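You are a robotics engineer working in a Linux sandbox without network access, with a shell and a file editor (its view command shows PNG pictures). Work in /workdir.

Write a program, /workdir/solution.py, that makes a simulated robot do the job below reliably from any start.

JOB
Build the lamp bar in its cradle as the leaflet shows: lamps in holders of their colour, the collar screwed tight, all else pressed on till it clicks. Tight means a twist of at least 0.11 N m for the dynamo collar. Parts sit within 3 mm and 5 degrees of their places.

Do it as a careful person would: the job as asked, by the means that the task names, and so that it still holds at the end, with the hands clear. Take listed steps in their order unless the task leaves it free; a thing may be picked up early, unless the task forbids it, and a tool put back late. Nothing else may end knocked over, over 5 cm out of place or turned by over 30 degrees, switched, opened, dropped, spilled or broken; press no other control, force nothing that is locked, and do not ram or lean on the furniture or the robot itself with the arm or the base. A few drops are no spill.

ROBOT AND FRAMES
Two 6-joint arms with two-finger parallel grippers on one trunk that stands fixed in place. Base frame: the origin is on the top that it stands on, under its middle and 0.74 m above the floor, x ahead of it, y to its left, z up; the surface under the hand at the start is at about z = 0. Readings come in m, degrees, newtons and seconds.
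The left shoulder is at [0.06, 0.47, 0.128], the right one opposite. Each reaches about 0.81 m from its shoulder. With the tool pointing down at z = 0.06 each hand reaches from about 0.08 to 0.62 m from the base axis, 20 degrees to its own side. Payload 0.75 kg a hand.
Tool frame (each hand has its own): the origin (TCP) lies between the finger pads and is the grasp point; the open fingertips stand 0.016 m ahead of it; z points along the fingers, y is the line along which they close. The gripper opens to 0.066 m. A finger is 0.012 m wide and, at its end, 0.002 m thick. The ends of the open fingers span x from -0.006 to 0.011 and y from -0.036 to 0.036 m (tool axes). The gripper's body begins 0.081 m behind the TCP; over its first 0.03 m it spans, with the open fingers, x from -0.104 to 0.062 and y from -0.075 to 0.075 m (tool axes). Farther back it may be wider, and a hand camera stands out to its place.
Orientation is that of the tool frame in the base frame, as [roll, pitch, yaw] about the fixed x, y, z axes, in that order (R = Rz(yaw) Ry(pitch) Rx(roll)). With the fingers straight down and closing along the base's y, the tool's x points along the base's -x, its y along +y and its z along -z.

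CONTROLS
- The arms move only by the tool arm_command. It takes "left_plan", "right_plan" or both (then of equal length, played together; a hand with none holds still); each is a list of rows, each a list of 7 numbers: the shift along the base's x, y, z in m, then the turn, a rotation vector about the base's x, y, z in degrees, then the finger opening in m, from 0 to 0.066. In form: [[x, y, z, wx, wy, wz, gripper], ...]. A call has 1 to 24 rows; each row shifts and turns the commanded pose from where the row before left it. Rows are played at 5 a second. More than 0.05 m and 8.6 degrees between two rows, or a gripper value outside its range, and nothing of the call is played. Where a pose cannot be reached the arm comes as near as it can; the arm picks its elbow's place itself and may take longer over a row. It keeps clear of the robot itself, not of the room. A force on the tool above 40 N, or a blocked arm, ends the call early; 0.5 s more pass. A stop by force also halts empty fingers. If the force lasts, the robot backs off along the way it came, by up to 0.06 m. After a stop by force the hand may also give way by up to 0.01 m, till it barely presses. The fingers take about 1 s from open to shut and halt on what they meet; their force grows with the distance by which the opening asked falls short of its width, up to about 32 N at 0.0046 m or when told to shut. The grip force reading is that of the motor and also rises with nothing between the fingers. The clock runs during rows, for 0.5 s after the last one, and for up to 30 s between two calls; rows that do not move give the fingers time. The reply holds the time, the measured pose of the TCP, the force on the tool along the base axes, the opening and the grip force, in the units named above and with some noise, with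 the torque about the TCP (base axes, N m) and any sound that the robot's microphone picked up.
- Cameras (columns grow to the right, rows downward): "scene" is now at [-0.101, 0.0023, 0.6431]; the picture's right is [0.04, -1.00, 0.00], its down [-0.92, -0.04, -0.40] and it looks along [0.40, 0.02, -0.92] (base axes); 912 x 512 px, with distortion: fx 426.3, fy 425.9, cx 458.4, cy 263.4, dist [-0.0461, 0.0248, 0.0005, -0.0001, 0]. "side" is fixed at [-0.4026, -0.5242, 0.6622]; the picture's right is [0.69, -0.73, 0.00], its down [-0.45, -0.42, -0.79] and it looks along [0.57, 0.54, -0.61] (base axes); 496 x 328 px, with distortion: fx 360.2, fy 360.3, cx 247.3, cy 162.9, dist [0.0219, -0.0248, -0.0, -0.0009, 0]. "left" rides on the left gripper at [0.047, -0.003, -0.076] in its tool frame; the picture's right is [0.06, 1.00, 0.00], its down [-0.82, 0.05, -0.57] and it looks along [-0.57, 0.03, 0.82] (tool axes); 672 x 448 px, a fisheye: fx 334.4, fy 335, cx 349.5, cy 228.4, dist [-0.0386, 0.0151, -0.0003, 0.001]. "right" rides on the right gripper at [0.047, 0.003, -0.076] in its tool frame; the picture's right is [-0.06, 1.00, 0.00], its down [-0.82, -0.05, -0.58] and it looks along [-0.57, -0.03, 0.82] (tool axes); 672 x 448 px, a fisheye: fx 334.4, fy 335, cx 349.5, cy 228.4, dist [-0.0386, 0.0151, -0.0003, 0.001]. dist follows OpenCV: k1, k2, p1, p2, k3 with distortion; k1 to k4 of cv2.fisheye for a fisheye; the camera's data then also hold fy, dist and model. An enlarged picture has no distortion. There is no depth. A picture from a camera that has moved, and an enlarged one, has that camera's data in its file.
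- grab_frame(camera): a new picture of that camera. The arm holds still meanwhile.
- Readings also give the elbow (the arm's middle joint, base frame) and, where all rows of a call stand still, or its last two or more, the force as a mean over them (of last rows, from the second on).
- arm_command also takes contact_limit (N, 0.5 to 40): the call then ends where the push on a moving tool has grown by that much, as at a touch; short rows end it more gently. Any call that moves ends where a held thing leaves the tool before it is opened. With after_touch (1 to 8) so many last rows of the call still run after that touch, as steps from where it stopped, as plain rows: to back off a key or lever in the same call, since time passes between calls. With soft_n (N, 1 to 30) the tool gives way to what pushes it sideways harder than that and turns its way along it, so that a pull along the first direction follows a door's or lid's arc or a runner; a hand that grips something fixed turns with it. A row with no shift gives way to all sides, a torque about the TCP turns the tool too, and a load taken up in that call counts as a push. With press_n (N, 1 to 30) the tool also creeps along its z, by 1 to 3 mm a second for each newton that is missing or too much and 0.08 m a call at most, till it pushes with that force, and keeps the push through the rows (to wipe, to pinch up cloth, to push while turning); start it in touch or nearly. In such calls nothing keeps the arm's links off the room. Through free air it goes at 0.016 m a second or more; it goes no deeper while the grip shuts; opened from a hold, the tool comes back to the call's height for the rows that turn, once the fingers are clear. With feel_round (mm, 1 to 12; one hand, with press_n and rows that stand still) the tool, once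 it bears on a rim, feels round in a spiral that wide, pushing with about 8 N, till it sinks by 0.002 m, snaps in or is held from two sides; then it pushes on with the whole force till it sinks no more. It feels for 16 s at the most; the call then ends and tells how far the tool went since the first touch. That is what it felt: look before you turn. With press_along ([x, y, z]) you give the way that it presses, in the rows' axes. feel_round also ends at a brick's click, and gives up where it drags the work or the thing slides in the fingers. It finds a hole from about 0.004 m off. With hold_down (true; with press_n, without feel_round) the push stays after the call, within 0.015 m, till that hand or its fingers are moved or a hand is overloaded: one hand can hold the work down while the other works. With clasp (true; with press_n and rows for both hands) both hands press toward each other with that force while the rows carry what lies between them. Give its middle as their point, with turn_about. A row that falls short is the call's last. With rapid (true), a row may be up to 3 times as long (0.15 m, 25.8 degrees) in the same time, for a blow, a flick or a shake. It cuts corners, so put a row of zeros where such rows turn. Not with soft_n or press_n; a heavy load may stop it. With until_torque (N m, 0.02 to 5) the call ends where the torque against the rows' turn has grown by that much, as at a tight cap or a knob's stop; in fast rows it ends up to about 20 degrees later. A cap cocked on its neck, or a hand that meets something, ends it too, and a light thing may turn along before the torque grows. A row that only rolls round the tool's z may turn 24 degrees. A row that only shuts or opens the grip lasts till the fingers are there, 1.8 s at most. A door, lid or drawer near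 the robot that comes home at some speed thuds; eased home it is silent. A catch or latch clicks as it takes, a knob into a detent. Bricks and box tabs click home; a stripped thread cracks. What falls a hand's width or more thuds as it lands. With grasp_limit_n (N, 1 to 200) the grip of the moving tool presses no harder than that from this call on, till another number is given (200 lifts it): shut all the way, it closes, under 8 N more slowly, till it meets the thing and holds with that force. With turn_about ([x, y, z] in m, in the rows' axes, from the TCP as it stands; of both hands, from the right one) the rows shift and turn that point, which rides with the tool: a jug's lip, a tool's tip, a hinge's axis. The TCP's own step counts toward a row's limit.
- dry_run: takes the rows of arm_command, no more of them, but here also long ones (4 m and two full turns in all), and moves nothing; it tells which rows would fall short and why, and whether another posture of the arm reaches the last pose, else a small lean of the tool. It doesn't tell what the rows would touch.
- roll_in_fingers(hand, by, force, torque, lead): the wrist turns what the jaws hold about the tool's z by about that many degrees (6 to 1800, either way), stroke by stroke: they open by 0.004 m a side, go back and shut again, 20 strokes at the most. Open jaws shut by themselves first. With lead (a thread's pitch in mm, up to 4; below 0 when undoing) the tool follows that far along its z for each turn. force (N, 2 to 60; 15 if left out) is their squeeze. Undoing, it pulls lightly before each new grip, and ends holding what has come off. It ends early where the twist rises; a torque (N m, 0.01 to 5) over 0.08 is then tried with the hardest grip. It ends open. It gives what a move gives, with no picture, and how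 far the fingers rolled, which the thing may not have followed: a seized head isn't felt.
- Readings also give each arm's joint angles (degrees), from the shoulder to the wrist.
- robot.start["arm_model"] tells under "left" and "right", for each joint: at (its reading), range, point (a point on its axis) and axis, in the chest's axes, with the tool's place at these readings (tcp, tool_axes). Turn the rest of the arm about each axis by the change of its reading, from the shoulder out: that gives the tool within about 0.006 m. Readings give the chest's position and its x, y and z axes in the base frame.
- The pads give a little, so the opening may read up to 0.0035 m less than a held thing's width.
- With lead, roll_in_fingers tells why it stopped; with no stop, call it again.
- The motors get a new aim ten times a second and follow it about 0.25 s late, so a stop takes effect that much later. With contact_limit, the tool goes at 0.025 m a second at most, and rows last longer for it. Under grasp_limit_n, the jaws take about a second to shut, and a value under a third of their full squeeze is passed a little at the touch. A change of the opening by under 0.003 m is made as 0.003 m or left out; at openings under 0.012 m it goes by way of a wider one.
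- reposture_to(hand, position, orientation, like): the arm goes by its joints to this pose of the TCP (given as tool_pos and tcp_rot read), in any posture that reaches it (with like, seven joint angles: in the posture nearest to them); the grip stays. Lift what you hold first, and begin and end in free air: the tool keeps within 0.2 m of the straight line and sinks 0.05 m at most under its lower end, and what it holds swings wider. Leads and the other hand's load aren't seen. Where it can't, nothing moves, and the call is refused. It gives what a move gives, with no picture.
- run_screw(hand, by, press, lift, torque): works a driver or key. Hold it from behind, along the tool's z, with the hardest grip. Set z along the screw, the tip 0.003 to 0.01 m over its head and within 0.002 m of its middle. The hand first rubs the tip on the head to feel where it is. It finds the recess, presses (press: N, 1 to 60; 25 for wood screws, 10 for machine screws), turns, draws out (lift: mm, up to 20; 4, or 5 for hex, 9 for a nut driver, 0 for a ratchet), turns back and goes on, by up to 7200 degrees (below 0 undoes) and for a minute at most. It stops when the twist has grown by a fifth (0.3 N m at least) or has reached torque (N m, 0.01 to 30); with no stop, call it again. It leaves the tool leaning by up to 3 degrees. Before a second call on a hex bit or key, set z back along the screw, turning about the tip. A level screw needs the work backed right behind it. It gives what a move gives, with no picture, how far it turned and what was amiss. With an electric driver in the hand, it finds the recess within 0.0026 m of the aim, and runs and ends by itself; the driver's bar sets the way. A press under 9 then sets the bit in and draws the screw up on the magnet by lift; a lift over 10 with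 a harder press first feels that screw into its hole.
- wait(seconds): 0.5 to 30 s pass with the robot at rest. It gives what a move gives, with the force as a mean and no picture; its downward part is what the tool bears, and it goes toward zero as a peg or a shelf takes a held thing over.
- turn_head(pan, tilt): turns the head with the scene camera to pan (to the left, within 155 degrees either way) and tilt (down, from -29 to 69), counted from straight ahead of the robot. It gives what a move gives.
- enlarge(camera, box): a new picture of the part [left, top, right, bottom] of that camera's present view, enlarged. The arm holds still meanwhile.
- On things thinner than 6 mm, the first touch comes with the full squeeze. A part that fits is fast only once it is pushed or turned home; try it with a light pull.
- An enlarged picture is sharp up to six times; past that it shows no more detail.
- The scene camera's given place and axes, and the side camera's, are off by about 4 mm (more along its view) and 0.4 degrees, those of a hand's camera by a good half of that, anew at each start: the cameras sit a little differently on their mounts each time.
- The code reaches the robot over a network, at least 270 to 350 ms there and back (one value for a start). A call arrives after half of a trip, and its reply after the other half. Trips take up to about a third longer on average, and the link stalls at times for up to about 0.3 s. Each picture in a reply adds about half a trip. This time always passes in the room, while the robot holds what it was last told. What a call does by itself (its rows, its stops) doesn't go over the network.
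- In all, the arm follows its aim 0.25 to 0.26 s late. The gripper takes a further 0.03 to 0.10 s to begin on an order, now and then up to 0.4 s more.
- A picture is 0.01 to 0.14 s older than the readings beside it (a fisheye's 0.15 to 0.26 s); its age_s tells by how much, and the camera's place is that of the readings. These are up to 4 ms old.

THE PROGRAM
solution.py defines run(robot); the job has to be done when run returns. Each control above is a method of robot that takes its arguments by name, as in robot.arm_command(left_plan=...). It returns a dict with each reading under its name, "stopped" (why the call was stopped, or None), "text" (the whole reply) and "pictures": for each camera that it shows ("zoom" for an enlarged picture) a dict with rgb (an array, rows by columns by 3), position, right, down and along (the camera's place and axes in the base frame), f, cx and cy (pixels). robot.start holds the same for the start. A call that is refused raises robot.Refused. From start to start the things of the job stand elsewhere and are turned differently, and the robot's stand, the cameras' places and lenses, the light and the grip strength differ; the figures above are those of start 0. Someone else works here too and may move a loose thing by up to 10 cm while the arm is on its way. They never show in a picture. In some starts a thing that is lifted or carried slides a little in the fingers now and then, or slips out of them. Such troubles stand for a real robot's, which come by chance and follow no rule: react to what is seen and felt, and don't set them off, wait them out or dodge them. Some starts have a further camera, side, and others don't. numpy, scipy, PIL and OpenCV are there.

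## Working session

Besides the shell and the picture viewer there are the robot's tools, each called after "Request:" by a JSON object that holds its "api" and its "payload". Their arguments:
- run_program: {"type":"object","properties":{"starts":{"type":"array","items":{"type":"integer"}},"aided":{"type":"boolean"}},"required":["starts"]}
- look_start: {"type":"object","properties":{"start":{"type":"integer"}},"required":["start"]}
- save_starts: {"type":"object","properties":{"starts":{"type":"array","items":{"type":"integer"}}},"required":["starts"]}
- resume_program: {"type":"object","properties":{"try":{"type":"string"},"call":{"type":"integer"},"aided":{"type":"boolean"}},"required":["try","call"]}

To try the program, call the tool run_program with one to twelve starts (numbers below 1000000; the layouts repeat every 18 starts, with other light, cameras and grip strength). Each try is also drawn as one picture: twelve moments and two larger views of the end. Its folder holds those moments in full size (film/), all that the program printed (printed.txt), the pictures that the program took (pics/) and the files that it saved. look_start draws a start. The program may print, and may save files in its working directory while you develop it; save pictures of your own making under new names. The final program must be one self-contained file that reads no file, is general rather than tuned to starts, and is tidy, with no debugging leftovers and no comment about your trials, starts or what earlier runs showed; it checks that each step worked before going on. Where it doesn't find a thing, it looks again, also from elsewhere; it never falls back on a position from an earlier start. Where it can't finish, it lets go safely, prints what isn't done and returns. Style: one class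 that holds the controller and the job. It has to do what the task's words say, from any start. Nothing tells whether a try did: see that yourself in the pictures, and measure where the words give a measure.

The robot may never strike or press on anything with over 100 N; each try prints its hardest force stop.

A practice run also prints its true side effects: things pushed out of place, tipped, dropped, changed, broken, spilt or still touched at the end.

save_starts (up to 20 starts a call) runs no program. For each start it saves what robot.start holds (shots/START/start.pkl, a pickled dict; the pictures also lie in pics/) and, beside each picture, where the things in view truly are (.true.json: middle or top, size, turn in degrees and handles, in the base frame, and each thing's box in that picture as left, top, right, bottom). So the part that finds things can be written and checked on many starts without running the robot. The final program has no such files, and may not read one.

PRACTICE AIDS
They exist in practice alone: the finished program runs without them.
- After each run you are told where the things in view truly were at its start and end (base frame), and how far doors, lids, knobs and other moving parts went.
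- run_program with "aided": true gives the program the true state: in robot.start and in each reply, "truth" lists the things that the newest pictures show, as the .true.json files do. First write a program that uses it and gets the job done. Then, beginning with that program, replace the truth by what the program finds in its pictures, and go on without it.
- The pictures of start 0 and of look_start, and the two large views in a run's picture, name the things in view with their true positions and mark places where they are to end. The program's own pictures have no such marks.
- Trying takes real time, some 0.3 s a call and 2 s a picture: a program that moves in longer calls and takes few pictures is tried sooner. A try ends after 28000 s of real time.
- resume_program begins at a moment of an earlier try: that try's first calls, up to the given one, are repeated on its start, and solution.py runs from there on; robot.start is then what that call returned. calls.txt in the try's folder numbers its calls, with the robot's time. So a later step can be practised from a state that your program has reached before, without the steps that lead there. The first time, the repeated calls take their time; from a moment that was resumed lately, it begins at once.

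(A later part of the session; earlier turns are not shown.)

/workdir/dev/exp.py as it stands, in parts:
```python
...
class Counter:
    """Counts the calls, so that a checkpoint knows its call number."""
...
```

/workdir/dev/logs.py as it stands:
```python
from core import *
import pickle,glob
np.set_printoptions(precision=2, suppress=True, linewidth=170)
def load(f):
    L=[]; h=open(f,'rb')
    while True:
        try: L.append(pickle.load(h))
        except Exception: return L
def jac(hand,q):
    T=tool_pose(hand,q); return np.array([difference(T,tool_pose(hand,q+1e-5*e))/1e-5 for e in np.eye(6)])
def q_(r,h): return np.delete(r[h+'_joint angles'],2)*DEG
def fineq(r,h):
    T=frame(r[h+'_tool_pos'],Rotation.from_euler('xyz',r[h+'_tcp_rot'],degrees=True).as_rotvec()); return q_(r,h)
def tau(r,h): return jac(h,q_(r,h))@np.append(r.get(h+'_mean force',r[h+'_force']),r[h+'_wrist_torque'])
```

```bash
cd /workdir/runs/031_start1; grep -v -E "^  [0-9]+ (bear|lower|camera)" trace.txt | cut -c1-200 | sed -n 1,400p | grep -v found | head -230
```

```text
CHECKPOINT s00 59
  140 == dynamo [ 339.4 -227.8   11.8] right 0.894 lean 40 cam top False
  #17 sight right dynamo [-1.7  0.4  2.   7.9  0.5 -0.2] 1.07
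  151 down [0.1 0.2 1.4] [-2.   0.2  5.2]
  153 shut 22.9 [-0.2  0.1  1.4]
  #18 pins scene dynamo [  0.    0.    0.  -31.5  50.2  45.2] -74.5 0.99
  159 bring 0.486 [ 59.8  25.5  98.2  44.   30.1 112.2]
  #19 hold right dynamo [-0.3  2.6  0.5  0.   0.   0. ] 1.08 1.08 [-0.83  0.83 -0.36  0.99  0.01 -0.  ]
  #21 seat [-1.66 -0.5  -0.23 -0.3   0.    0.03] 0.65
  168 try 0 0 [-0.2  1.  -0. ]
  179 seated [ 0.6  1.5  0.6  0.4 -0.4 -0.2] [-0.2  1.  -0. ]
CHECKPOINT s01 84
  183 == collar [ 509.5 -211.5   -0. ] right 1.033 lean 0 cam top False
  #22 sight right collar [-1.3  1.3  1.3  0.   0.   0. ] 1.45
  195 down [ 0.7 -1.1 -1.5] [0.7 1.3 4. ]
  197 shut 36.7 [ 0.5 -0.6 -0.4]
  199 bring 0.756 [66.7 44.8 52.  -0.4 85.8  3.8]
  #23 hold right collar [-0.5  0.4  0.   0.   0.   0. ] 1.38 1.39 [-0.29  0.86 -0.29  0.79 -0.45 -0.  ]
  #25 seat [-0.14  0.35 -1.11  0.32 -0.16  0.34] 0.49
  203 try 0 0 [ 0.5  0.8 -0. ]
  289 rolled 269.0 269.0 None [276.   34.4  63.9] 
  402 rolled 382.0 651.0 None [275.4  36.2  41.2] 
  472 rolled 420.0 1071.0 the twist at the wrist rose to the torque asked for [272.5  39.9  62. ] 
  501 rolled 0.0 1071.0 the twist at the wrist rose to the torque asked for [275.3  38.9  72.9] 
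CHECKPOINT s02 134
  504 == blinker [ 374.4 -387.1    6.6] right 0.69 lean 90 cam top [167.  -91.7   6.8]
  #26 sight right blinker [-0.9  2.4  0.1  0.2 -0.   0.5] 1.71
  516 down [-0.6  0.7 -1.1] [-0.1  0.2  1.6]
  518 shut 16.8 [-0.5  0.4 -0.7]
  #27 hold right blinker [-1.5 -0.9 -0.8  0.   0.   0. ] 1.55 1.55 [-0.68 -0.11 -3.24 -3.12  2.63  0.01]
  531 == blinker [168.  -93.4   6.8] right 1.441 lean 60 cam side False
  #29 sight right blinker [-0.9 -0.1  0.8  0.  -0.  -0.3] 1.79
  544 down [ 0.1 -0.6 -0.9] [-0.3  1.6  2. ]
  546 shut 16.8 [-0.2 -0.5 -0.7]
  548 bring 0.536 [ 85.9  36.6  93.3 111.2 -65.8 -58.3]
  #30 hold right blinker [-0.   0.3 -0.7  0.   0.   0. ] 1.42 1.48 [ 2.67  0.23 -0.57  0.04 -5.1  -0.01]
  #32 seat [-0.23 -0.39  1.61 -0.04 -0.69  0.61] 0.4
  558 try 0 0 [ 1. -0. -0.]
  567 seated [-1.1  0.6 -1.5  0.1 -0.1  0.1] [ 1. -0. -0.]
CHECKPOINT s03 175
  571 == red lamp [350.  365.9   7. ] left 1.153 lean 60 cam side False
  #33 sight left red lamp [-0.4 -0.1 -0.1 -0.   0.  -0.3] 1.63
  585 down [ 0.5 -0.2  0.5] [-0.7  0.6  1.5]
  588 shut 12.8 [ 0.8 -0.4  0.6]
  589 bring 0.213 [ 58.2  -0.6 160.4  20.5 -40.1  -6.3]
  #34 hold left red lamp [-0.  -0.   0.1  0.   0.   0. ] 1.46 1.55 [ 0.3  -0.35 -0.24  5.18  5.36 -0.02]
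  #36 seat [-0.22 -0.06  1.14 -0.01 -0.02  0.41] 0.34
  594 try 0 0 [ 0.7 -0.7 -0. ]
  607 seated [ 0.9 -0.8  0.5 -0.3 -0.3  0.1] [ 0.7 -0.7 -0. ]
CHECKPOINT s04 199
  611 == green lamp [505.1 166.2   6.9] left 1.183 lean 60 cam top False
  #37 sight left green lamp [ 0.2 -0.1  0.7  0.1  0.1 -1.3] 1.65
  619 down [-0.9 -0.9 -1.4] [-2.7  1.7  9.8]
  622 shut 12.6 [-1.4 -0.5 -2.1]
  623 bring inf [ 84.4  16.4 129.9 -72.9  62.3 -38.2]
green lamp: the green lamp cannot be fitted as it is held
  #38 hold left green lamp [ 0.1 -0.3  0.4  0.   0.   0. ] 1.41 1.49 [-0.49 -1.9  -0.47  0.37 -0.06 -0.  ]
  640 == green lamp [159.3  93.9   7. ] left 1.374 lean 45 cam top False
  #40 sight left green lamp [-2.2  1.7 -0.5  0.1 -0.  -0.1] 1.55
  652 down [ 1.2  0.2 -1.5] [-1.6  2.3  6.3]
  655 shut 12.6 [ 0.6  0.4 -1.5]
  656 bring 0.242 [ 43.   38.2  79.2  23.8 103.6  25.2]
  #41 hold left green lamp [-1.3  0.3  0.4  0.   0.   0. ] 1.07 1.05 [-1.73  0.41 -1.04  0.65  2.52  0.01]
  #43 seat [-0.97 -0.36  0.44 -0.19 -0.11  0.06] 0.43
  665 try 0 0 [-0.9  0.4 -0. ]
  673 seated [ 0.5  0.   1.3 -0.1 -0.1  0.1] [-0.9  0.4 -0. ]
CHECKPOINT s05 241
  677 == yellow lamp [315.9 307.6   7. ] left 1.382 lean 40 cam top False
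  #44 sight left yellow lamp [-0.3  2.5  1.2 -0.   0.1  0.2] 1.52
  691 down [-0.5  0.  -1.1] [-3.4 -0.3  8.9]
  693 shut 12.6 [-0.7 -1.4 -1. ]
  695 bring 0.254 [ 46.9  40.3  72.6  24.2 102.   29.7]
  #45 hold left yellow lamp [0. 0. 0. 0. 0. 0.] 1.04 0.94 [ 1.11 -0.3  -0.13 -0.13 -0.49 -0.  ]
  #47 seat [-0.82  0.37  0.15 -0.3  -0.09  0.07] 0.37
  703 try 0 0 [-0.9  0.3 -0. ]
  712 seated [-0.2 -0.5  0.6 -0.2  0.1 -0. ] [-0.9  0.3 -0. ]
CHECKPOINT s06 265
  716 == yellow lamp [466.4  15.7   7.1] right 1.22 lean 120 cam top [162.2 -91.8   7. ]
  #48 sight right yellow lamp [-2.2 -0.2 -0.7 -0.   0.   0.2] 1.69
  728 down [0.1 0.1 1.7] [1.1 0.1 1.3]
  731 shut 12.9 [-0.4 -0.3  1.7]
  #49 hold right yellow lamp [-0.6 -0.1  0.   0.   0.   0. ] 1.38 1.51 [-0.58 -0.08 -3.33  2.03 -0.57  0.01]
  748 == yellow lamp [161.6 -93.1   7. ] right 1.255 lean 40 cam top False
  #51 sight right yellow lamp [ 1.7 -1.1  0.9 -0.   0.  -1.8] 1.61
  756 down [-0.3 -0.2 -0.7] [ 0.7 -0.6  4.2]
  759 shut 12.8 [ 0.4 -0.7 -0.8]
  760 bring 0.341 [47.7 41.8 70.2 34.3 91.8 52.7]
  #52 hold right yellow lamp [ 1.2 -0.2 -0.3  0.   0.   0. ] 1.17 1.45 [  1.76  -0.38   1.73  -2.88 -11.29   0.04]
  765 bring 0.497 [43.  40.  80.7 48.4 85.8 53.2]
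  #54 hold right yellow lamp [-0.8  0.4  0.4  0.   0.   0. ] 1.19 1.22 [  9.45  -5.29  13.01  -9.98 -17.8   -0.05]
  #56 seat [-2.12  0.09 -1.71  0.26  0.32 -0.1 ] 0.39
  768 try 0 0 [-0.9  0.4 -0. ]
  #57 hold right yellow lamp [ 0.8 -0.8 -0.5  0.   0.   0. ] 1.19 1.23 [ 4.74 -2.88  1.38 -3.89 -6.81 -0.04]
  778 try 2.2 0 [-0.9  0.4 -0. ]
  #59 hold right yellow lamp [ 0.4  0.4 -0.1  0.   0.   0. ] 1.24 1.11 [ 8.47 -4.59 -3.2  -3.66 -6.51 -0.02]
  787 try -2.2 0 [-0.9  0.4 -0. ]
  #61 hold right yellow lamp [-0.6  0.3  0.3  0.   0.   0. ] 1.1 1.33 [ 1.35 -0.74  2.87 -1.57 -2.78 -0.  ]
  798 try 4.4 0 [-0.9  0.4 -0. ]
  #63 hold right yellow lamp [ 0.6 -0.6 -0.5  0.   0.   0. ] 1.21 1.41 [ 6.69 -3.92  7.36 -3.73 -6.58 -0.02]
  809 try -4.4 0 [-0.9  0.4 -0. ]
  #65 hold right yellow lamp [-0.1  0.1  0.1  0.   0.   0. ] 1.32 1.32 [-0.03  0.16 -0.33 -0.69 -1.19 -0.01]
  818 try 1 1.8 [-0.9  0.4 -0. ]
  #67 hold right yellow lamp [-0.3 -0.   0.2  0.   0.   0. ] 1.26 1.12 [ 7.82 -4.51 -4.39  0.21  0.36  0.  ]
  827 try -1 -1.8 [-0.9  0.4 -0. ]
  #69 hold right yellow lamp [ 0.1 -0.2 -0.1  0.   0.   0. ] 0.93 0.71 [-2.87  1.77  0.28 -0.46 -0.81 -0.01]
yellow lamp: the yellow lamp does not go into its seat
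  854 == yellow lamp [159.8 -98.    6.9] right 1.339 lean 40 cam top False
  #72 sight right yellow lamp [ 0.7 -0.5  1.1 -0.   0.  -3.7] 1.6
  865 down [ 1.  -1.  -0.4] [-0.9 -0.1  6.5]
  867 shut 12.6 [ 0.5 -1.2 -0.3]
  869 bring 0.341 [47.8 41.8 70.3 34.3 91.7 52.7]
  #73 hold right yellow lamp [ 1.8 -0.6 -0.4  0.   0.   0. ] 0.87 1.48 [  3.74  -0.6    3.98  -3.9  -15.1    0.04]
  873 bring 1.349 [ 84.   30.3 102.4 -67.   65.6 -57.7]
  #75 hold right yellow lamp [-0.7 -0.1 -0.4  0.   0.   0. ] 1.05 1.23 [-5.09  0.13 -0.31 -0.07 17.04 -0.02]
  #77 seat [-0.75  1.52 -1.18  0.3  -0.    0.13] 0.31
  883 try 0 0 [ 1.   0.1 -0. ]
  #78 hold right yellow lamp [ 0.8 -0.1  0.4  0.   0.   0. ] 1.03 1.29 [-9.71 -0.13 -2.73 -0.04  4.84 -0.01]
  893 try 2.2 0 [ 1.   0.1 -0. ]
  #80 hold right yellow lamp [-4.4 -0.2 -2.3  0.   0.   0. ] 0.57 0.99 [13.49  0.17  7.56  0.05 -5.88 -0.07]
  924 try -2.2 0 [ 1.   0.1 -0. ]
  #82 hold right yellow lamp [-4.1 -0.4 -2.4  0.   0.   0. ] 1.18 1.07 [  1.21  -0.12  -4.05   0.12 -10.66   0.02]
  933 try 4.4 0 [ 1.   0.1 -0. ]
  #84 hold right yellow lamp [0. 0. 0. 0. 0. 0.] 0.91 0.92 [-3.99  0.15 -1.67 -0.02  3.15 -0.01]
  963 try -4.4 0 [ 1.   0.1 -0. ]
  #86 hold right yellow lamp [ 3.7 -0.3  2.   0.   0.   0. ] 1.02 1.17 [ 4.59 -0.05  1.28  0.05 -5.12  0.  ]
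  991 try 1 1.8 [ 1.   0.1 -0. ]
  #88 hold right yellow lamp [-0.3  0.4 -0.2  0.   0.   0. ] 1.13 1.53 [ 4.72  0.93 -5.06  0.1  -6.9   0.01]
  1019 try -1 -1.8 [ 1.   0.1 -0. ]
  #90 hold right yellow lamp [ 2.2 -0.1  0.9  0.   0.   0. ] 1.13 1.27 [-2.94 -0.46  4.4  -0.18 17.84  0.01]
yellow lamp: the yellow lamp does not go into its seat
  #92 hold right yellow lamp [ 0.1 -0.4 -0.9  0.   0.   0. ] 1.2 1.36 [ 0.68 -6.99  5.87  9.87  1.77  0.1 ]
  1077 == yellow lamp [ 157.  -104.4    6.8] right 1.5 lean 52 cam side False
  #95 sight right yellow lamp [  -2.7    2.4    0.2    0.     0.  -144.5] 1.05
  1082 == yellow lamp [ 170.5 -101.6    7. ] right 1.254 lean 60 cam side False
  #96 sight right yellow lamp [-0.4  2.8  0.1 -0.   0.  75. ] 1.07
  1092 == yellow lamp [161.4 -93.2   7. ] right 1.578 lean 40 cam top False
  #97 sight right yellow lamp [-1.6  6.1  2.8  0.   0.   3.2] 1.0
yellow lamp: the yellow lamp is not where it was
  1109 == yellow lamp [ 157.1 -103.8    6.8] right 1.816 lean 60 cam side False
  #99 sight right yellow lamp [ -3.5  -2.6   0.2  -0.    0.  103. ] 1.14
  1114 == yellow lamp [ 160.7 -117.7    7. ] right 0.992 lean 60 cam side False
  #100 sight right yellow lamp [  -1.7    5.8    0.    -0.     0.  -110.5] 1.03
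  1121 == yellow lamp [152.3 -99.7   7. ] right 1.638 lean 60 cam side False
  #101 sight right yellow lamp [  2.4   0.7   0.   -0.   -0.  -67.9] 1.08
  1128 == yellow lamp [163.  -94.3   7.1] right 1.506 lean 40 cam top False
  #102 sight right yellow lamp [  0.3  14.9  -0.2  -0.1   0.1 -95.6] 1.01
  1136 == yellow lamp [171.  -89.4   6.9] right 2.33 lean 60 cam top False
  #103 sight right yellow lamp [ 10.  -20.4   0.4  -0.   -0.1  -7.3] 1.27
  1143 == yellow lamp [ 180.8 -110.9    7.3] left 1.773 lean 60 cam top False
  #104 sight left yellow lamp [-2.9  0.9  0.1 -0.  -0.   7.4] 1.17
  1162 down [-0.9  0.9  0.4] [ 0.3 -1.8  2.3]
  1164 shut 12.6 [ 0.1  1.3 -0.1]
  1166 bring 0.458 [ 86.1  45.1  73.6 -60.8  73.3 -65.8]
  #105 hold left yellow lamp [-3.2 -0.1 -1.9  0.   0.   0. ] 1.13 1.4 [-9.9  -0.06  1.85 -0.18 24.18  0.15]
  1173 bring inf [ 88.6  54.8  72.5 -82.2  85.9 -52.5]
yellow lamp: the yellow lamp cannot be fitted as it is held
  1190 == yellow lamp [157.8  98.3   7. ] right 2.017 lean 60 cam top False
  #108 sight right yellow lamp [-0.6  0.7 -0.3 -0.  -0.  -0.8] 1.62
  1202 down [-2.4  0.3  0.1] [0.5 1.  1.3]
  1204 shut 12.8 [-1.4 -0.6 -0.2]
  1206 bring 0.434 [ 85.4  31.2 102.9 -70.7  68.7 -54.2]
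  #109 hold right yellow lamp [-0.9  0.7 -0.5  0.   0.   0. ] 1.44 1.36 [-0.39  0.02 -0.58  0.02 -5.13 -0.05]
  #111 seat [-0.33  1.03 -0.83  0.12 -0.09  0.23] 0.36
  1210 try 0 0 [ 1.   0.1 -0. ]
  1221 seated [-0.5  0.2  1.3  0.1  0.2 -0.1] [ 1.   0.1 -0. ]
CHECKPOINT s07 598
  1225 == green lamp [338.  116.9   7. ] left 1.533 lean 60 cam top False
  #112 sight left green lamp [-0.8 -2.1 -1.4  0.  -0.  -0.3] 1.68
  1239 down [-0.8  0.7 -2.2] [-1.8  2.4  7.7]
  1242 shut 12.8 [-2.5  0.4 -2. ]
  1243 bring 0.477 [ 85.5  43.6  76.5 -67.1  60.4 -69.9]
  #113 hold left green lamp [ 0.4 -0.1  0.2  0.   0.   0. ] 1.5 1.51 [-0.65  0.01  2.39 -0.27 -1.06  0.  ]
  #115 seat [ 1.07  0.   -0.2  -0.48 -0.06  0.16] 0.3
  1249 try 0 0 [ 0.9 -0.3 -0. ]
  1260 seated [-0.2 -0.2 -2.4 -0.1  0.1 -0. ] [ 0.9 -0.3 -0. ]
CHECKPOINT s08 621
  1264 == red lamp [261.7 278.4   6.9] left 1.756 lean 45 cam top False
  #116 sight left red lamp [ 0.7  2.5  0.2  0.1  0.2 -6.8] 1.61
  1279 down [-0.2  1.  -1.8] [-5.4  3.5 11. ]
  1282 shut 12.8 [-1.4  0.3 -1.9]
  1284 bring 0.675 [  80.3   42.9   69.1  -45.    47.1 -101.5]
  #117 hold left red lamp [-0.6  0.4 -0.2  0.   0.   0. ] 1.0 1.17 [-5.79  3.23 -0.94  1.55  2.74  0.  ]
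  #119 seat [ 0.97 -0.77 -0.33 -0.42 -0.02 -0.08] 0.12
  1292 try 0 0 [ 0.8 -0.6 -0. ]
  1304 seated [-0.4  0.   0.1 -0.  -0.  -0.1] [ 0.8 -0.6 -0. ]
CHECKPOINT s09 645
  1307 == lens [341.  197.7  12. ] left 0.723 lean 60 cam side False
  #120 sight left lens [-0.2  0.6  2.  -0.1 -0.  -0.2] 1.35
  1319 down [-1.  -0.8  0.9] [ 0.9 -0.8  1.2]
  1321 shut 23.6 [-1.1 -1.1  1.2]
  1323 bring 0.214 [ 57.8  -0.4 159.6  20.3 -39.5  -6.4]
  #121 hold left lens [0.2 0.2 1.2 0.  0.  0. ] 1.04 1.1 [-0.67  1.03  1.01  1.38  1.4  -0.01]
  #123 seat [ 1.52 -0.22  0.74 -0.06 -0.02 -0.06] 0.41
  1330 try 0 0 [ 0.7 -0.7 -0. ]
  #124 hold left lens [0.2 0.2 0.6 0.  0.  0. ] 1.07 1.08 [-3.43  3.24  0.77  4.86  4.97 -0.05]
  1347 try 2.2 0 [ 0.7 -0.7 -0. ]
  #126 hold left lens [-0.2 -0.2  2.   0.   0.   0. ] 0.9 1.07 [-2.73  2.61  1.    5.89  5.97  0.01]
  1363 try -2.2 0 [ 0.7 -0.7 -0. ]
  #128 hold left lens [-0.1 -0.1 -0.2  0.   0.   0. ] 0.91 1.03 [-3.    2.43 -1.18  6.7   6.67  0.02]
  1378 try 4.4 0 [ 0.7 -0.7 -0. ]
  #130 hold left lens [ 0.3  0.3 -0.6  0.   0.   0. ] 0.88 1.01 [-2.57  2.86  0.25 10.   10.2  -0.03]
  1396 try -4.4 0 [ 0.7 -0.7 -0. ]
  #132 hold left lens [ 0.5  0.5 -0.3  0.   0.   0. ] 0.9 1.1 [-5.14  4.87  0.18 12.67 12.88  0.  ]
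  1405 try 1 1.8 [ 0.7 -0.7 -0. ]
  #134 hold left lens [-0.   0.2  0.4  0.   0.   0. ] 0.91 1.08 [ 0.41 -0.39  0.79  2.62  2.71 -0.02]
  1418 try -1 -1.8 [ 0.7 -0.7 -0. ]
  #136 hold left lens [-0.5  0.3  1.6  0.   0.   0. ] 0.81 1.07 [-1.69  1.38  3.98  9.94 10.07 -0.1 ]
lens: the lens does not go into its seat
  #138 hold left lens [-0.6  0.6 -0.5  0.   0.   0. ] 1.19 1.21 [-0.55  1.17  0.24 -0.58 -0.16  0.  ]
  1476 == lens [222.8 425.4  12. ] left 0.765 lean 60 cam side False
  #140 sight left lens [ 0.5  1.8  1.8 -0.1 -0.   0.8] 1.48
  1486 down [-0.   0.9  0.7] [ 0.5 -0.8  2.8]
  1488 shut 23.3 [-0.   1.4  1.2]
  1489 bring 0.215 [ 57.8  -1.2 159.6  20.6 -38.7  -6.8]
  #141 hold left lens [0.5 0.5 0.3 0.  0.  0. ] 1.06 1.09 [-1.01  1.78  0.12  2.55  2.55 -0.  ]
  #143 seat [-0.16  1.81  1.57  0.75  0.12  0.14] 0.17
  1494 try 0 0 [ 0.7 -0.7 -0. ]
  1505 seated [ 0.4  0.8 -0.1  0.1 -0.3 -0.1] [ 0.7 -0.7 -0. ]
CHECKPOINT s10 785
  1509 == lens [153.7 119.1  12. ] left 0.822 lean 60 cam side False
  #144 sight left lens [-0.  -1.2  3.8  0.   0.  -0.1] 1.48
  1520 down [ 0.4 -0.1  0.6] [-0.2 -0.9  3.1]
  1522 shut 23.2 [ 0.2 -0.2  0.8]
  1523 bring 0.376 [ 29.9   9.7 142.9 -74.8 -49.7  31. ]
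  #145 hold left lens [-0.1 -0.   1.3  0.   0.   0. ] 0.98 1.11 [ 0.3  -7.24  0.06 -2.36  0.01 -0.01]
  #147 seat [-0.93  0.57  1.14  0.03 -0.   -0.32] 0.27
  1529 try 0 0 [ 0. -1. -0.]
  #148 hold left lens [-0.1 -0.   2.   0.   0.   0. ] 0.93 1.04 [-0.26 -7.32  0.01  1.72  0.01  0.01]
  1547 try 2.2 0 [ 0. -1. -0.]
  #150 hold left lens [0.3 0.  0.9 0.  0.  0. ] 0.96 1.0 [-0.1  -0.81 -1.25 11.87  0.14  0.04]
```

View /workdir/runs/031_start1/film.png

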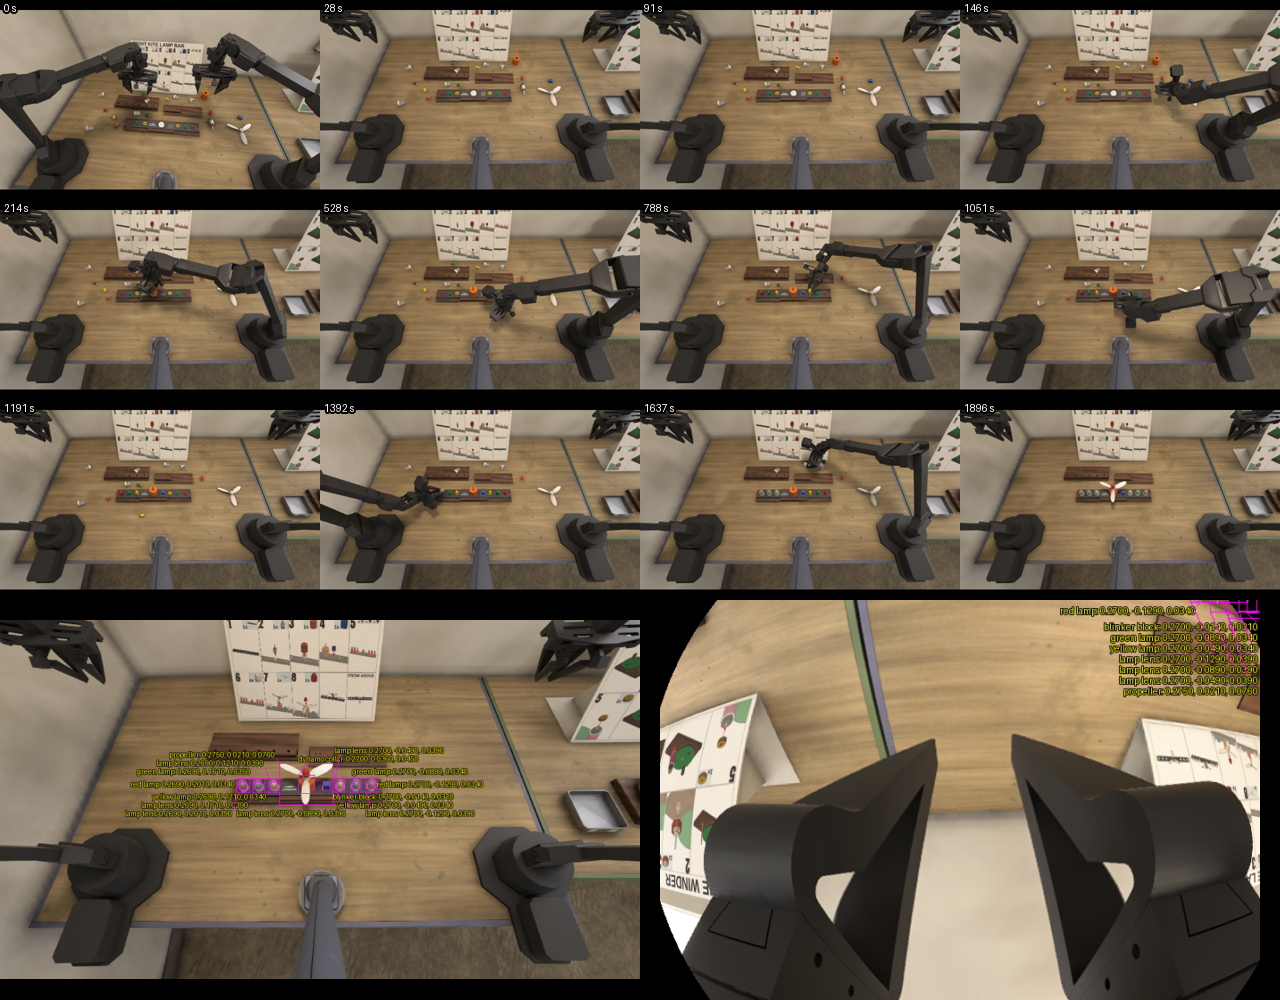

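```bash
cd /workdir/runs/031_start1; grep -v -E "^  [0-9]+ (bear|lower|camera)" trace.txt | cut -c1-200 | grep -v found | sed -n '231,400p'; tail -32 trace.txt | cut -c1-200
```

```text
  1561 try -2.2 0 [ 0. -1. -0.]
  1581 seated [ 0.1  2.3  0.4 -0.  -0.2  0.2] [ 0. -1. -0.]
CHECKPOINT s11 841
  1585 == lens [469.2 422.1  12. ] left 0.974 lean 40 cam top False
  #152 sight left lens [-0.6 -0.8  2.2  0.   0.  -1. ] 1.37
  1594 down [0.4 0.1 0.1] [0.  0.4 1.2]
  1596 shut 23.2 [ 0.3 -0.1  0.8]
  1598 bring 0.254 [ 47.2  39.1  73.9  24.3 101.8  29.9]
  #153 hold left lens [-0.4  0.   0.1  0.   0.   0. ] 1.24 1.14 [0. 0. 0. 0. 0. 0.]
  #155 seat [-1.25 -0.56 -0.02  0.08  0.02  0.09] 0.39
  1604 try 0 0 [-0.9  0.4 -0. ]
  1619 seated [ 0.7  0.  -0.2  0.1  0.1 -0.2] [-0.9  0.4 -0. ]
CHECKPOINT s12 867
  1622 == lens [490.3 -20.7  12.1] right 1.033 lean 60 cam top False
  #156 sight right lens [-2.7 -0.7  3.2  0.1 -0.   1. ] 1.58
  1635 down [ 0.9  0.3 -1. ] [0.9 0.6 1.7]
  1638 shut 23.3 [ 0.3 -0.7 -0.4]
  1639 bring 0.45 [ 83.4  25.1 114.4 -84.7  56.1 -51.1]
  #157 hold right lens [1.7 1.3 1.2 0.  0.  0. ] 1.37 1.35 [ 0.69  0.54  1.73 -0.95  3.52  0.02]
  #159 seat [-1.11  0.86 -1.07  0.23 -0.96 -0.46] 0.24
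  1644 try 0 0 [ 1.   0.3 -0. ]
  1658 seated [-1.2  0.8  3.9  0.1 -0.3  0.1] [ 1.   0.3 -0. ]
CHECKPOINT s13 894
  1662 == lens [ 463.5 -133.2   12.1] right 0.451 lean 105 cam side [ 155.1 -118.2   12. ]
  #160 sight right lens [-2.4  0.9  3.4  0.3 -0.4 -0.8] 1.51
  1673 down [-0.2 -0.4  1.3] [ 0.  -1.1  1.5]
  1676 shut 23.3 [ 0.8 -0.4  1.4]
  #161 hold right lens [-0.8  0.1 -0.1  0.   0.   0. ] 1.25 1.38 [-0.01  1.51 -2.26 -1.01  0.27  0.01]
  1689 == lens [ 156.3 -118.3   12. ] right 0.818 lean 60 cam side False
  #163 sight right lens [ 1.1  1.8  3.8 -0.   0.  -0.6] 1.48
  1697 down [-1.   0.8 -1. ] [0.1 0.9 1.6]
  1699 shut 23.1 [-1.3  0.9 -0.4]
  1700 bring 0.373 [ 42.6  15.6 132.6 -70.8 -40.6  32.5]
  #164 hold right lens [-0.3  0.1  1.4  0.   0.   0. ] 0.86 0.94 [-0.78  4.91 -0.53 -3.6  -0.01 -0.01]
  #166 seat [-1.09 -0.56  1.34 -0.7  -0.09 -0.09] 0.26
  1706 try 0 0 [ 0.  1. -0.]
  1722 seated [ 0.3 -2.9 -2.  -0.7 -0.4  0.3] [ 0.  1. -0.]
CHECKPOINT s14 935
  1726 == lens [423.6 148.2  17.1] left 0.579 lean 90 cam side [155.1 118.2  12. ]
  #167 sight left lens [-2.9  0.4  6.5 -1.9 -2.4  0.6] 1.54
  1742 down [0.4 0.2 1.6] [ 1.7 -0.2  2.8]
  1744 shut 23.3 [ 0.4 -0.4  1.5]
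  #168 hold left lens [-0.4  0.9 -0.6  0.   0.   0. ] 1.2 1.23 [-0.31  0.54 -1.29  0.07  0.02 -0.  ]
  1758 == lens [156.2 118.2  12. ] right 0.97 lean 60 cam side False
  #170 sight right lens [-1.  -1.5  1.2 -0.1 -0.  -0.2] 1.47
  1772 down [-1.8 -0.3 -0.3] [0.7 0.4 1.9]
  1775 shut 23.3 [-1.5 -0.4 -0.2]
  1776 bring 0.188 [ 55.2   7.2 147.7  -8.3 -32.5   1.2]
  #171 hold right lens [-1.1  0.6 -0.5  0.   0.   0. ] 0.95 0.99 [-0.49  1.26 -0.08 -1.34  0.75 -0.01]
  #173 seat [-1.99  0.6   2.15  0.13  0.32  0.03] 0.28
  1783 try 0 0 [ 0.5  0.9 -0. ]
  1798 seated [-0.2 -0.3 -1.9  0.2 -0.2  0.2] [ 0.5  0.9 -0. ]
CHECKPOINT s15 980
  1801 == propeller [ 288.6 -380.5    0.1] right 1.93 lean 45 cam top False
  #174 sight right propeller [ 0.6 -0.3 -1.3  0.   0.   0.1] 1.63
  1812 down [-0.2 -0.5 -0. ] [ 1.8 -0.6  1.9]
  1814 shut 16.5 [-0.2 -0.9  0.2]
  1816 bring 0.487 [ 58.6  20.3 100.1  49.9  31.2 107.2]
  #175 hold right propeller [-0.7  0.2  0.1  0.  -0.  -0. ] 1.14 1.14 [-0.64  0.2   0.11 -0.22 -0.    0.03]
  #177 seat [-1.88  0.25  0.1  -0.08 -0.61  0.07] 0.39
  1823 try 0 0 [-0.  1. -0.]
  1844 seated [ 0.1 -0.9 -4.  -0.3 -0.2  0.4] [-0.  1. -0.]
CHECKPOINT s16 1010
  1848 == cap [ 394.9 -239.6    9.2] right 1.43 lean 60 cam side False
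  #178 sight right cap [-1.2  1.   0.7  0.   0.  -0.7] 1.85
  1863 down [0.2 0.  0.1] [1.2 0.8 1.9]
  1865 shut 16.7 [1.  0.1 1.4]
  1866 bring 0.454 [ 56.1  19.7 109.2 -83.6 -27.   60.7]
  #179 hold right cap [-0.6 -0.1 -1.7  0.   0.   0. ] 1.63 1.59 [-0.62  0.22 -1.4   2.81  0.    0.01]
  #181 seat [-1.4  -0.29 -0.38 -0.35  0.39 -0.72] 0.25
  1872 try 0 0 [ 0.  1. -0.]
  1886 seated [-1.3 -0.4 -1.1 -0.1 -0.2  0.4] [ 0.  1. -0.]
The lamp bar is built.
  1834 bear 2 71.364 [ 0.  -0.4 -3.2 -0.3  0.3 -0.2] [0.  1.1 1.5] 16.5 
  1835 bear 2 68.189 [ 1.   0.4  0.1 -0.2  0.2 -0.1] [ 0.4 -1.3  4.6] 16.5 
  1836 bear 2 67.933 [ 0.7  0.5 -0.2  0.2  0.   0.2] [3.2 4.1 1.9] 16.5 
  1837 bear 5 67.957 [ 0.6  0.3 -0.1  0.1 -0.2  0.1] [3.5 3.7 2. ] 16.5 
  1838 bear 9 67.843 [ 0.3 -0.4 -0.3 -0.1 -0.2  0.1] [3.3 4.9 4. ] 16.5 
  1840 bear 14 67.838 [ 0.  -0.7 -0.3 -0.1 -0.1  0.2] [1.3 1.4 8.6] 16.5 
  1841 bear 19 67.752 [ 0.2 -0.6 -0.4 -0.  -0.1 -0.1] [-1.2 -3.6 16. ] 16.5 
  1842 bear 25 67.704 [ 0.1 -0.7 -0.4 -0.3 -0.2  0.6] [-1.3 -3.9 20.8] 16.5 
  1844 bear 30 66.099 [ 0.1 -0.9 -2.  -0.3 -0.2  0.4] [ 5.2  7.5 24.6] 16.6  snap
  1844 seated [ 0.1 -0.9 -4.  -0.3 -0.2  0.4] [-0.  1. -0.]
CHECKPOINT s16 1010
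  1848 == cap [ 394.9 -239.6    9.2] right 1.43 lean 60 cam side False
  #178 sight right cap [-1.2  1.   0.7  0.   0.  -0.7] 1.85
  1860 lower 12.0 [-0.7  1.8  0.3] [ 0.3 -1.4  2.2]
  1861 lower 12.0 [-1.6  0.8  0.4] [0.2 0.  1.9]
  1863 down [0.2 0.  0.1] [1.2 0.8 1.9]
  1865 shut 16.7 [1.  0.1 1.4]
  1866 bring 0.454 [ 56.1  19.7 109.2 -83.6 -27.   60.7]
  #179 hold right cap [-0.6 -0.1 -1.7  0.   0.   0. ] 1.63 1.59 [-0.62  0.22 -1.4   2.81  0.    0.01]
  #181 seat [-1.4  -0.29 -0.38 -0.35  0.39 -0.72] 0.25
  1872 try 0 0 [ 0.  1. -0.]
  1876 lower 12.0 [ 2.3 -0.2  0.9] [-1.3 -1.4  2.2]
  1878 lower 12.0 [-1.6 -0.4  0.1] [-2.2 -2.3  1.8]
  1879 lower 12.0 [0.2 0.5 1.6] [ 2.2  3.5 -0.5]
  1880 bear 2 89.445 [-1.6 -1.3 -2.9 -0.5  0.1  0.4] [ 0.8 -0.3  1.5] 16.7 
  1882 bear 2 86.044 [-1.2 -0.5  0.6 -0.   0.1  0.3] [0.5 0.5 4.8] 16.7 
  1883 bear 2 85.994 [-1.1 -0.4  2.   0.1  0.1  0.3] [-0.1 -3.4  5.7] 16.7 
  1884 bear 5 85.794 [-1.1 -0.3  1.8  0.2 -0.1  0.2] [-0.9 -4.   9.7] 16.7 
  1885 bear 9 85.634 [-1.3 -0.2  1.6 -0.  -0.   0.6] [-3.4 -8.7 12.5] 16.7 
  1886 bear 14 84.867 [-1.3 -0.4  0.9 -0.1 -0.2  0.4] [ 1.4  0.5 16.5] 16.7  snap
  1886 seated [-1.3 -0.4 -1.1 -0.1 -0.2  0.4] [ 0.  1. -0.]
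The lamp bar is built.
```

```bash
cd /workdir/runs/031_start1; ls . film | head -60; python - <<'E'
import sys; sys.path.insert(0,'/workdir/dev')
from logs import *
L=load('log.pkl')
for e in L[::-1]:
    if e[3].get('truth'):
        print(e[0],e[1]); 
        for t in e[3]['truth']: print(t)
        break
print(sum(1 for e in L if e[3].get('truth')), len(L))
import collections; print(collections.Counter(e[1] for e in L))
E
```

```text
.:
calls.txt
film
film.png
log.pkl
pics
printed.txt
s00.ck
s01.ck
s02.ck
s03.ck
s04.ck
s05.ck
s06.ck
s07.ck
s08.ck
s09.ck
s10.ck
s11.ck
s12.ck
s13.ck
s14.ck
s15.ck
s16.ck
solution.py
t0.png
t1.png
t2.png
t3.png
t4.png
t5.png
trace.txt
v

film:
00_0s.png
01_28s.png
02_91s.png
03_146s.png
04_214s.png
05_528s.png
06_788s.png
07_1051s.png
08_1191s.png
09_1392s.png
10_1637s.png
11_1896s.png
1038 arm_command
{'name': 'dynamo', 'centre': [0.27, 0.036, 0.06], 'size': [0.024, 0.024, 0.071], 'yaw': -89.0, 'tilt': 0, 'foot_top_z': [0.024, 0.095]}
{'name': 'dynamo collar', 'centre': [0.27, 0.036, 0.045], 'size': [0.038, 0.038, 0.043], 'yaw': -121.0, 'tilt': 0, 'foot_top_z': [0.024, 0.067]}
{'name': 'blinker block', 'centre': [0.27, -0.014, 0.031], 'size': [0.018, 0.014, 0.027], 'yaw': 90.0, 'tilt': 0, 'foot_top_z': [0.018, 0.044]}
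{'name': 'red lamp', 'centre': [0.269, 0.201, 0.034], 'size': [0.014, 0.014, 0.03], 'yaw': 129.0, 'tilt': 1, 'foot_top_z': [0.019, 0.049]}
{'name': 'green lamp', 'centre': [0.27, -0.089, 0.034], 'size': [0.014, 0.014, 0.03], 'yaw': 179.0, 'tilt': 1, 'foot_top_z': [0.019, 0.049]}
{'name': 'yellow lamp', 'centre': [0.269, 0.121, 0.034], 'size': [0.014, 0.014, 0.03], 'yaw': -5.0, 'tilt': 0, 'foot_top_z': [0.019, 0.049]}
{'name': 'yellow lamp', 'centre': [0.27, -0.049, 0.034], 'size': [0.014, 0.014, 0.03], 'yaw': 105.0, 'tilt': 0, 'foot_top_z': [0.019, 0.049]}
{'name': 'green lamp', 'centre': [0.269, 0.161, 0.035], 'size': [0.014, 0.014, 0.03], 'yaw': 32.0, 'tilt': 1, 'foot_top_z': [0.02, 0.05]}
{'name': 'red lamp', 'centre': [0.27, -0.129, 0.034], 'size': [0.014, 0.014, 0.03], 'yaw': 161.0, 'tilt': 0, 'foot_top_z': [0.019, 0.049]}
{'name': 'lamp lens', 'centre': [0.269, 0.161, 0.039], 'size': [0.024, 0.024, 0.034], 'yaw': -150.0, 'tilt': 0, 'foot_top_z': [0.022, 0.056]}
{'name': 'lamp lens', 'centre': [0.269, 0.121, 0.039], 'size': [0.024, 0.024, 0.034], 'yaw': -15.0, 'tilt': 0, 'foot_top_z': [0.022, 0.056]}
{'name': 'lamp lens', 'centre': [0.27, -0.129, 0.039], 'size': [0.024, 0.024, 0.034], 'yaw': -120.0, 'tilt': 0, 'foot_top_z': [0.022, 0.056]}
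{'name': 'lamp lens', 'centre': [0.27, -0.089, 0.039], 'size': [0.024, 0.024, 0.034], 'yaw': -89.0, 'tilt': 0, 'foot_top_z': [0.022, 0.056]}
{'name': 'lamp lens', 'centre': [0.269, 0.201, 0.039], 'size': [0.024, 0.024, 0.034], 'yaw': 135.0, 'tilt': 0, 'foot_top_z': [0.022, 0.056]}
{'name': 'lamp lens', 'centre': [0.27, -0.049, 0.039], 'size': [0.024, 0.024, 0.034], 'yaw': -165.0, 'tilt': 0, 'foot_top_z': [0.022, 0.056]}
{'name': 'propeller', 'centre': [0.275, 0.021, 0.076], 'size': [0.133, 0.119, 0.016], 'yaw': 27.0, 'tilt': 0, 'foot_top_z': [0.068, 0.084]}
1038 1038
Counter({'arm_command': 792, 'enlarge': 165, 'grab_frame': 76, 'roll_in_fingers': 4, 'turn_head': 1})
```

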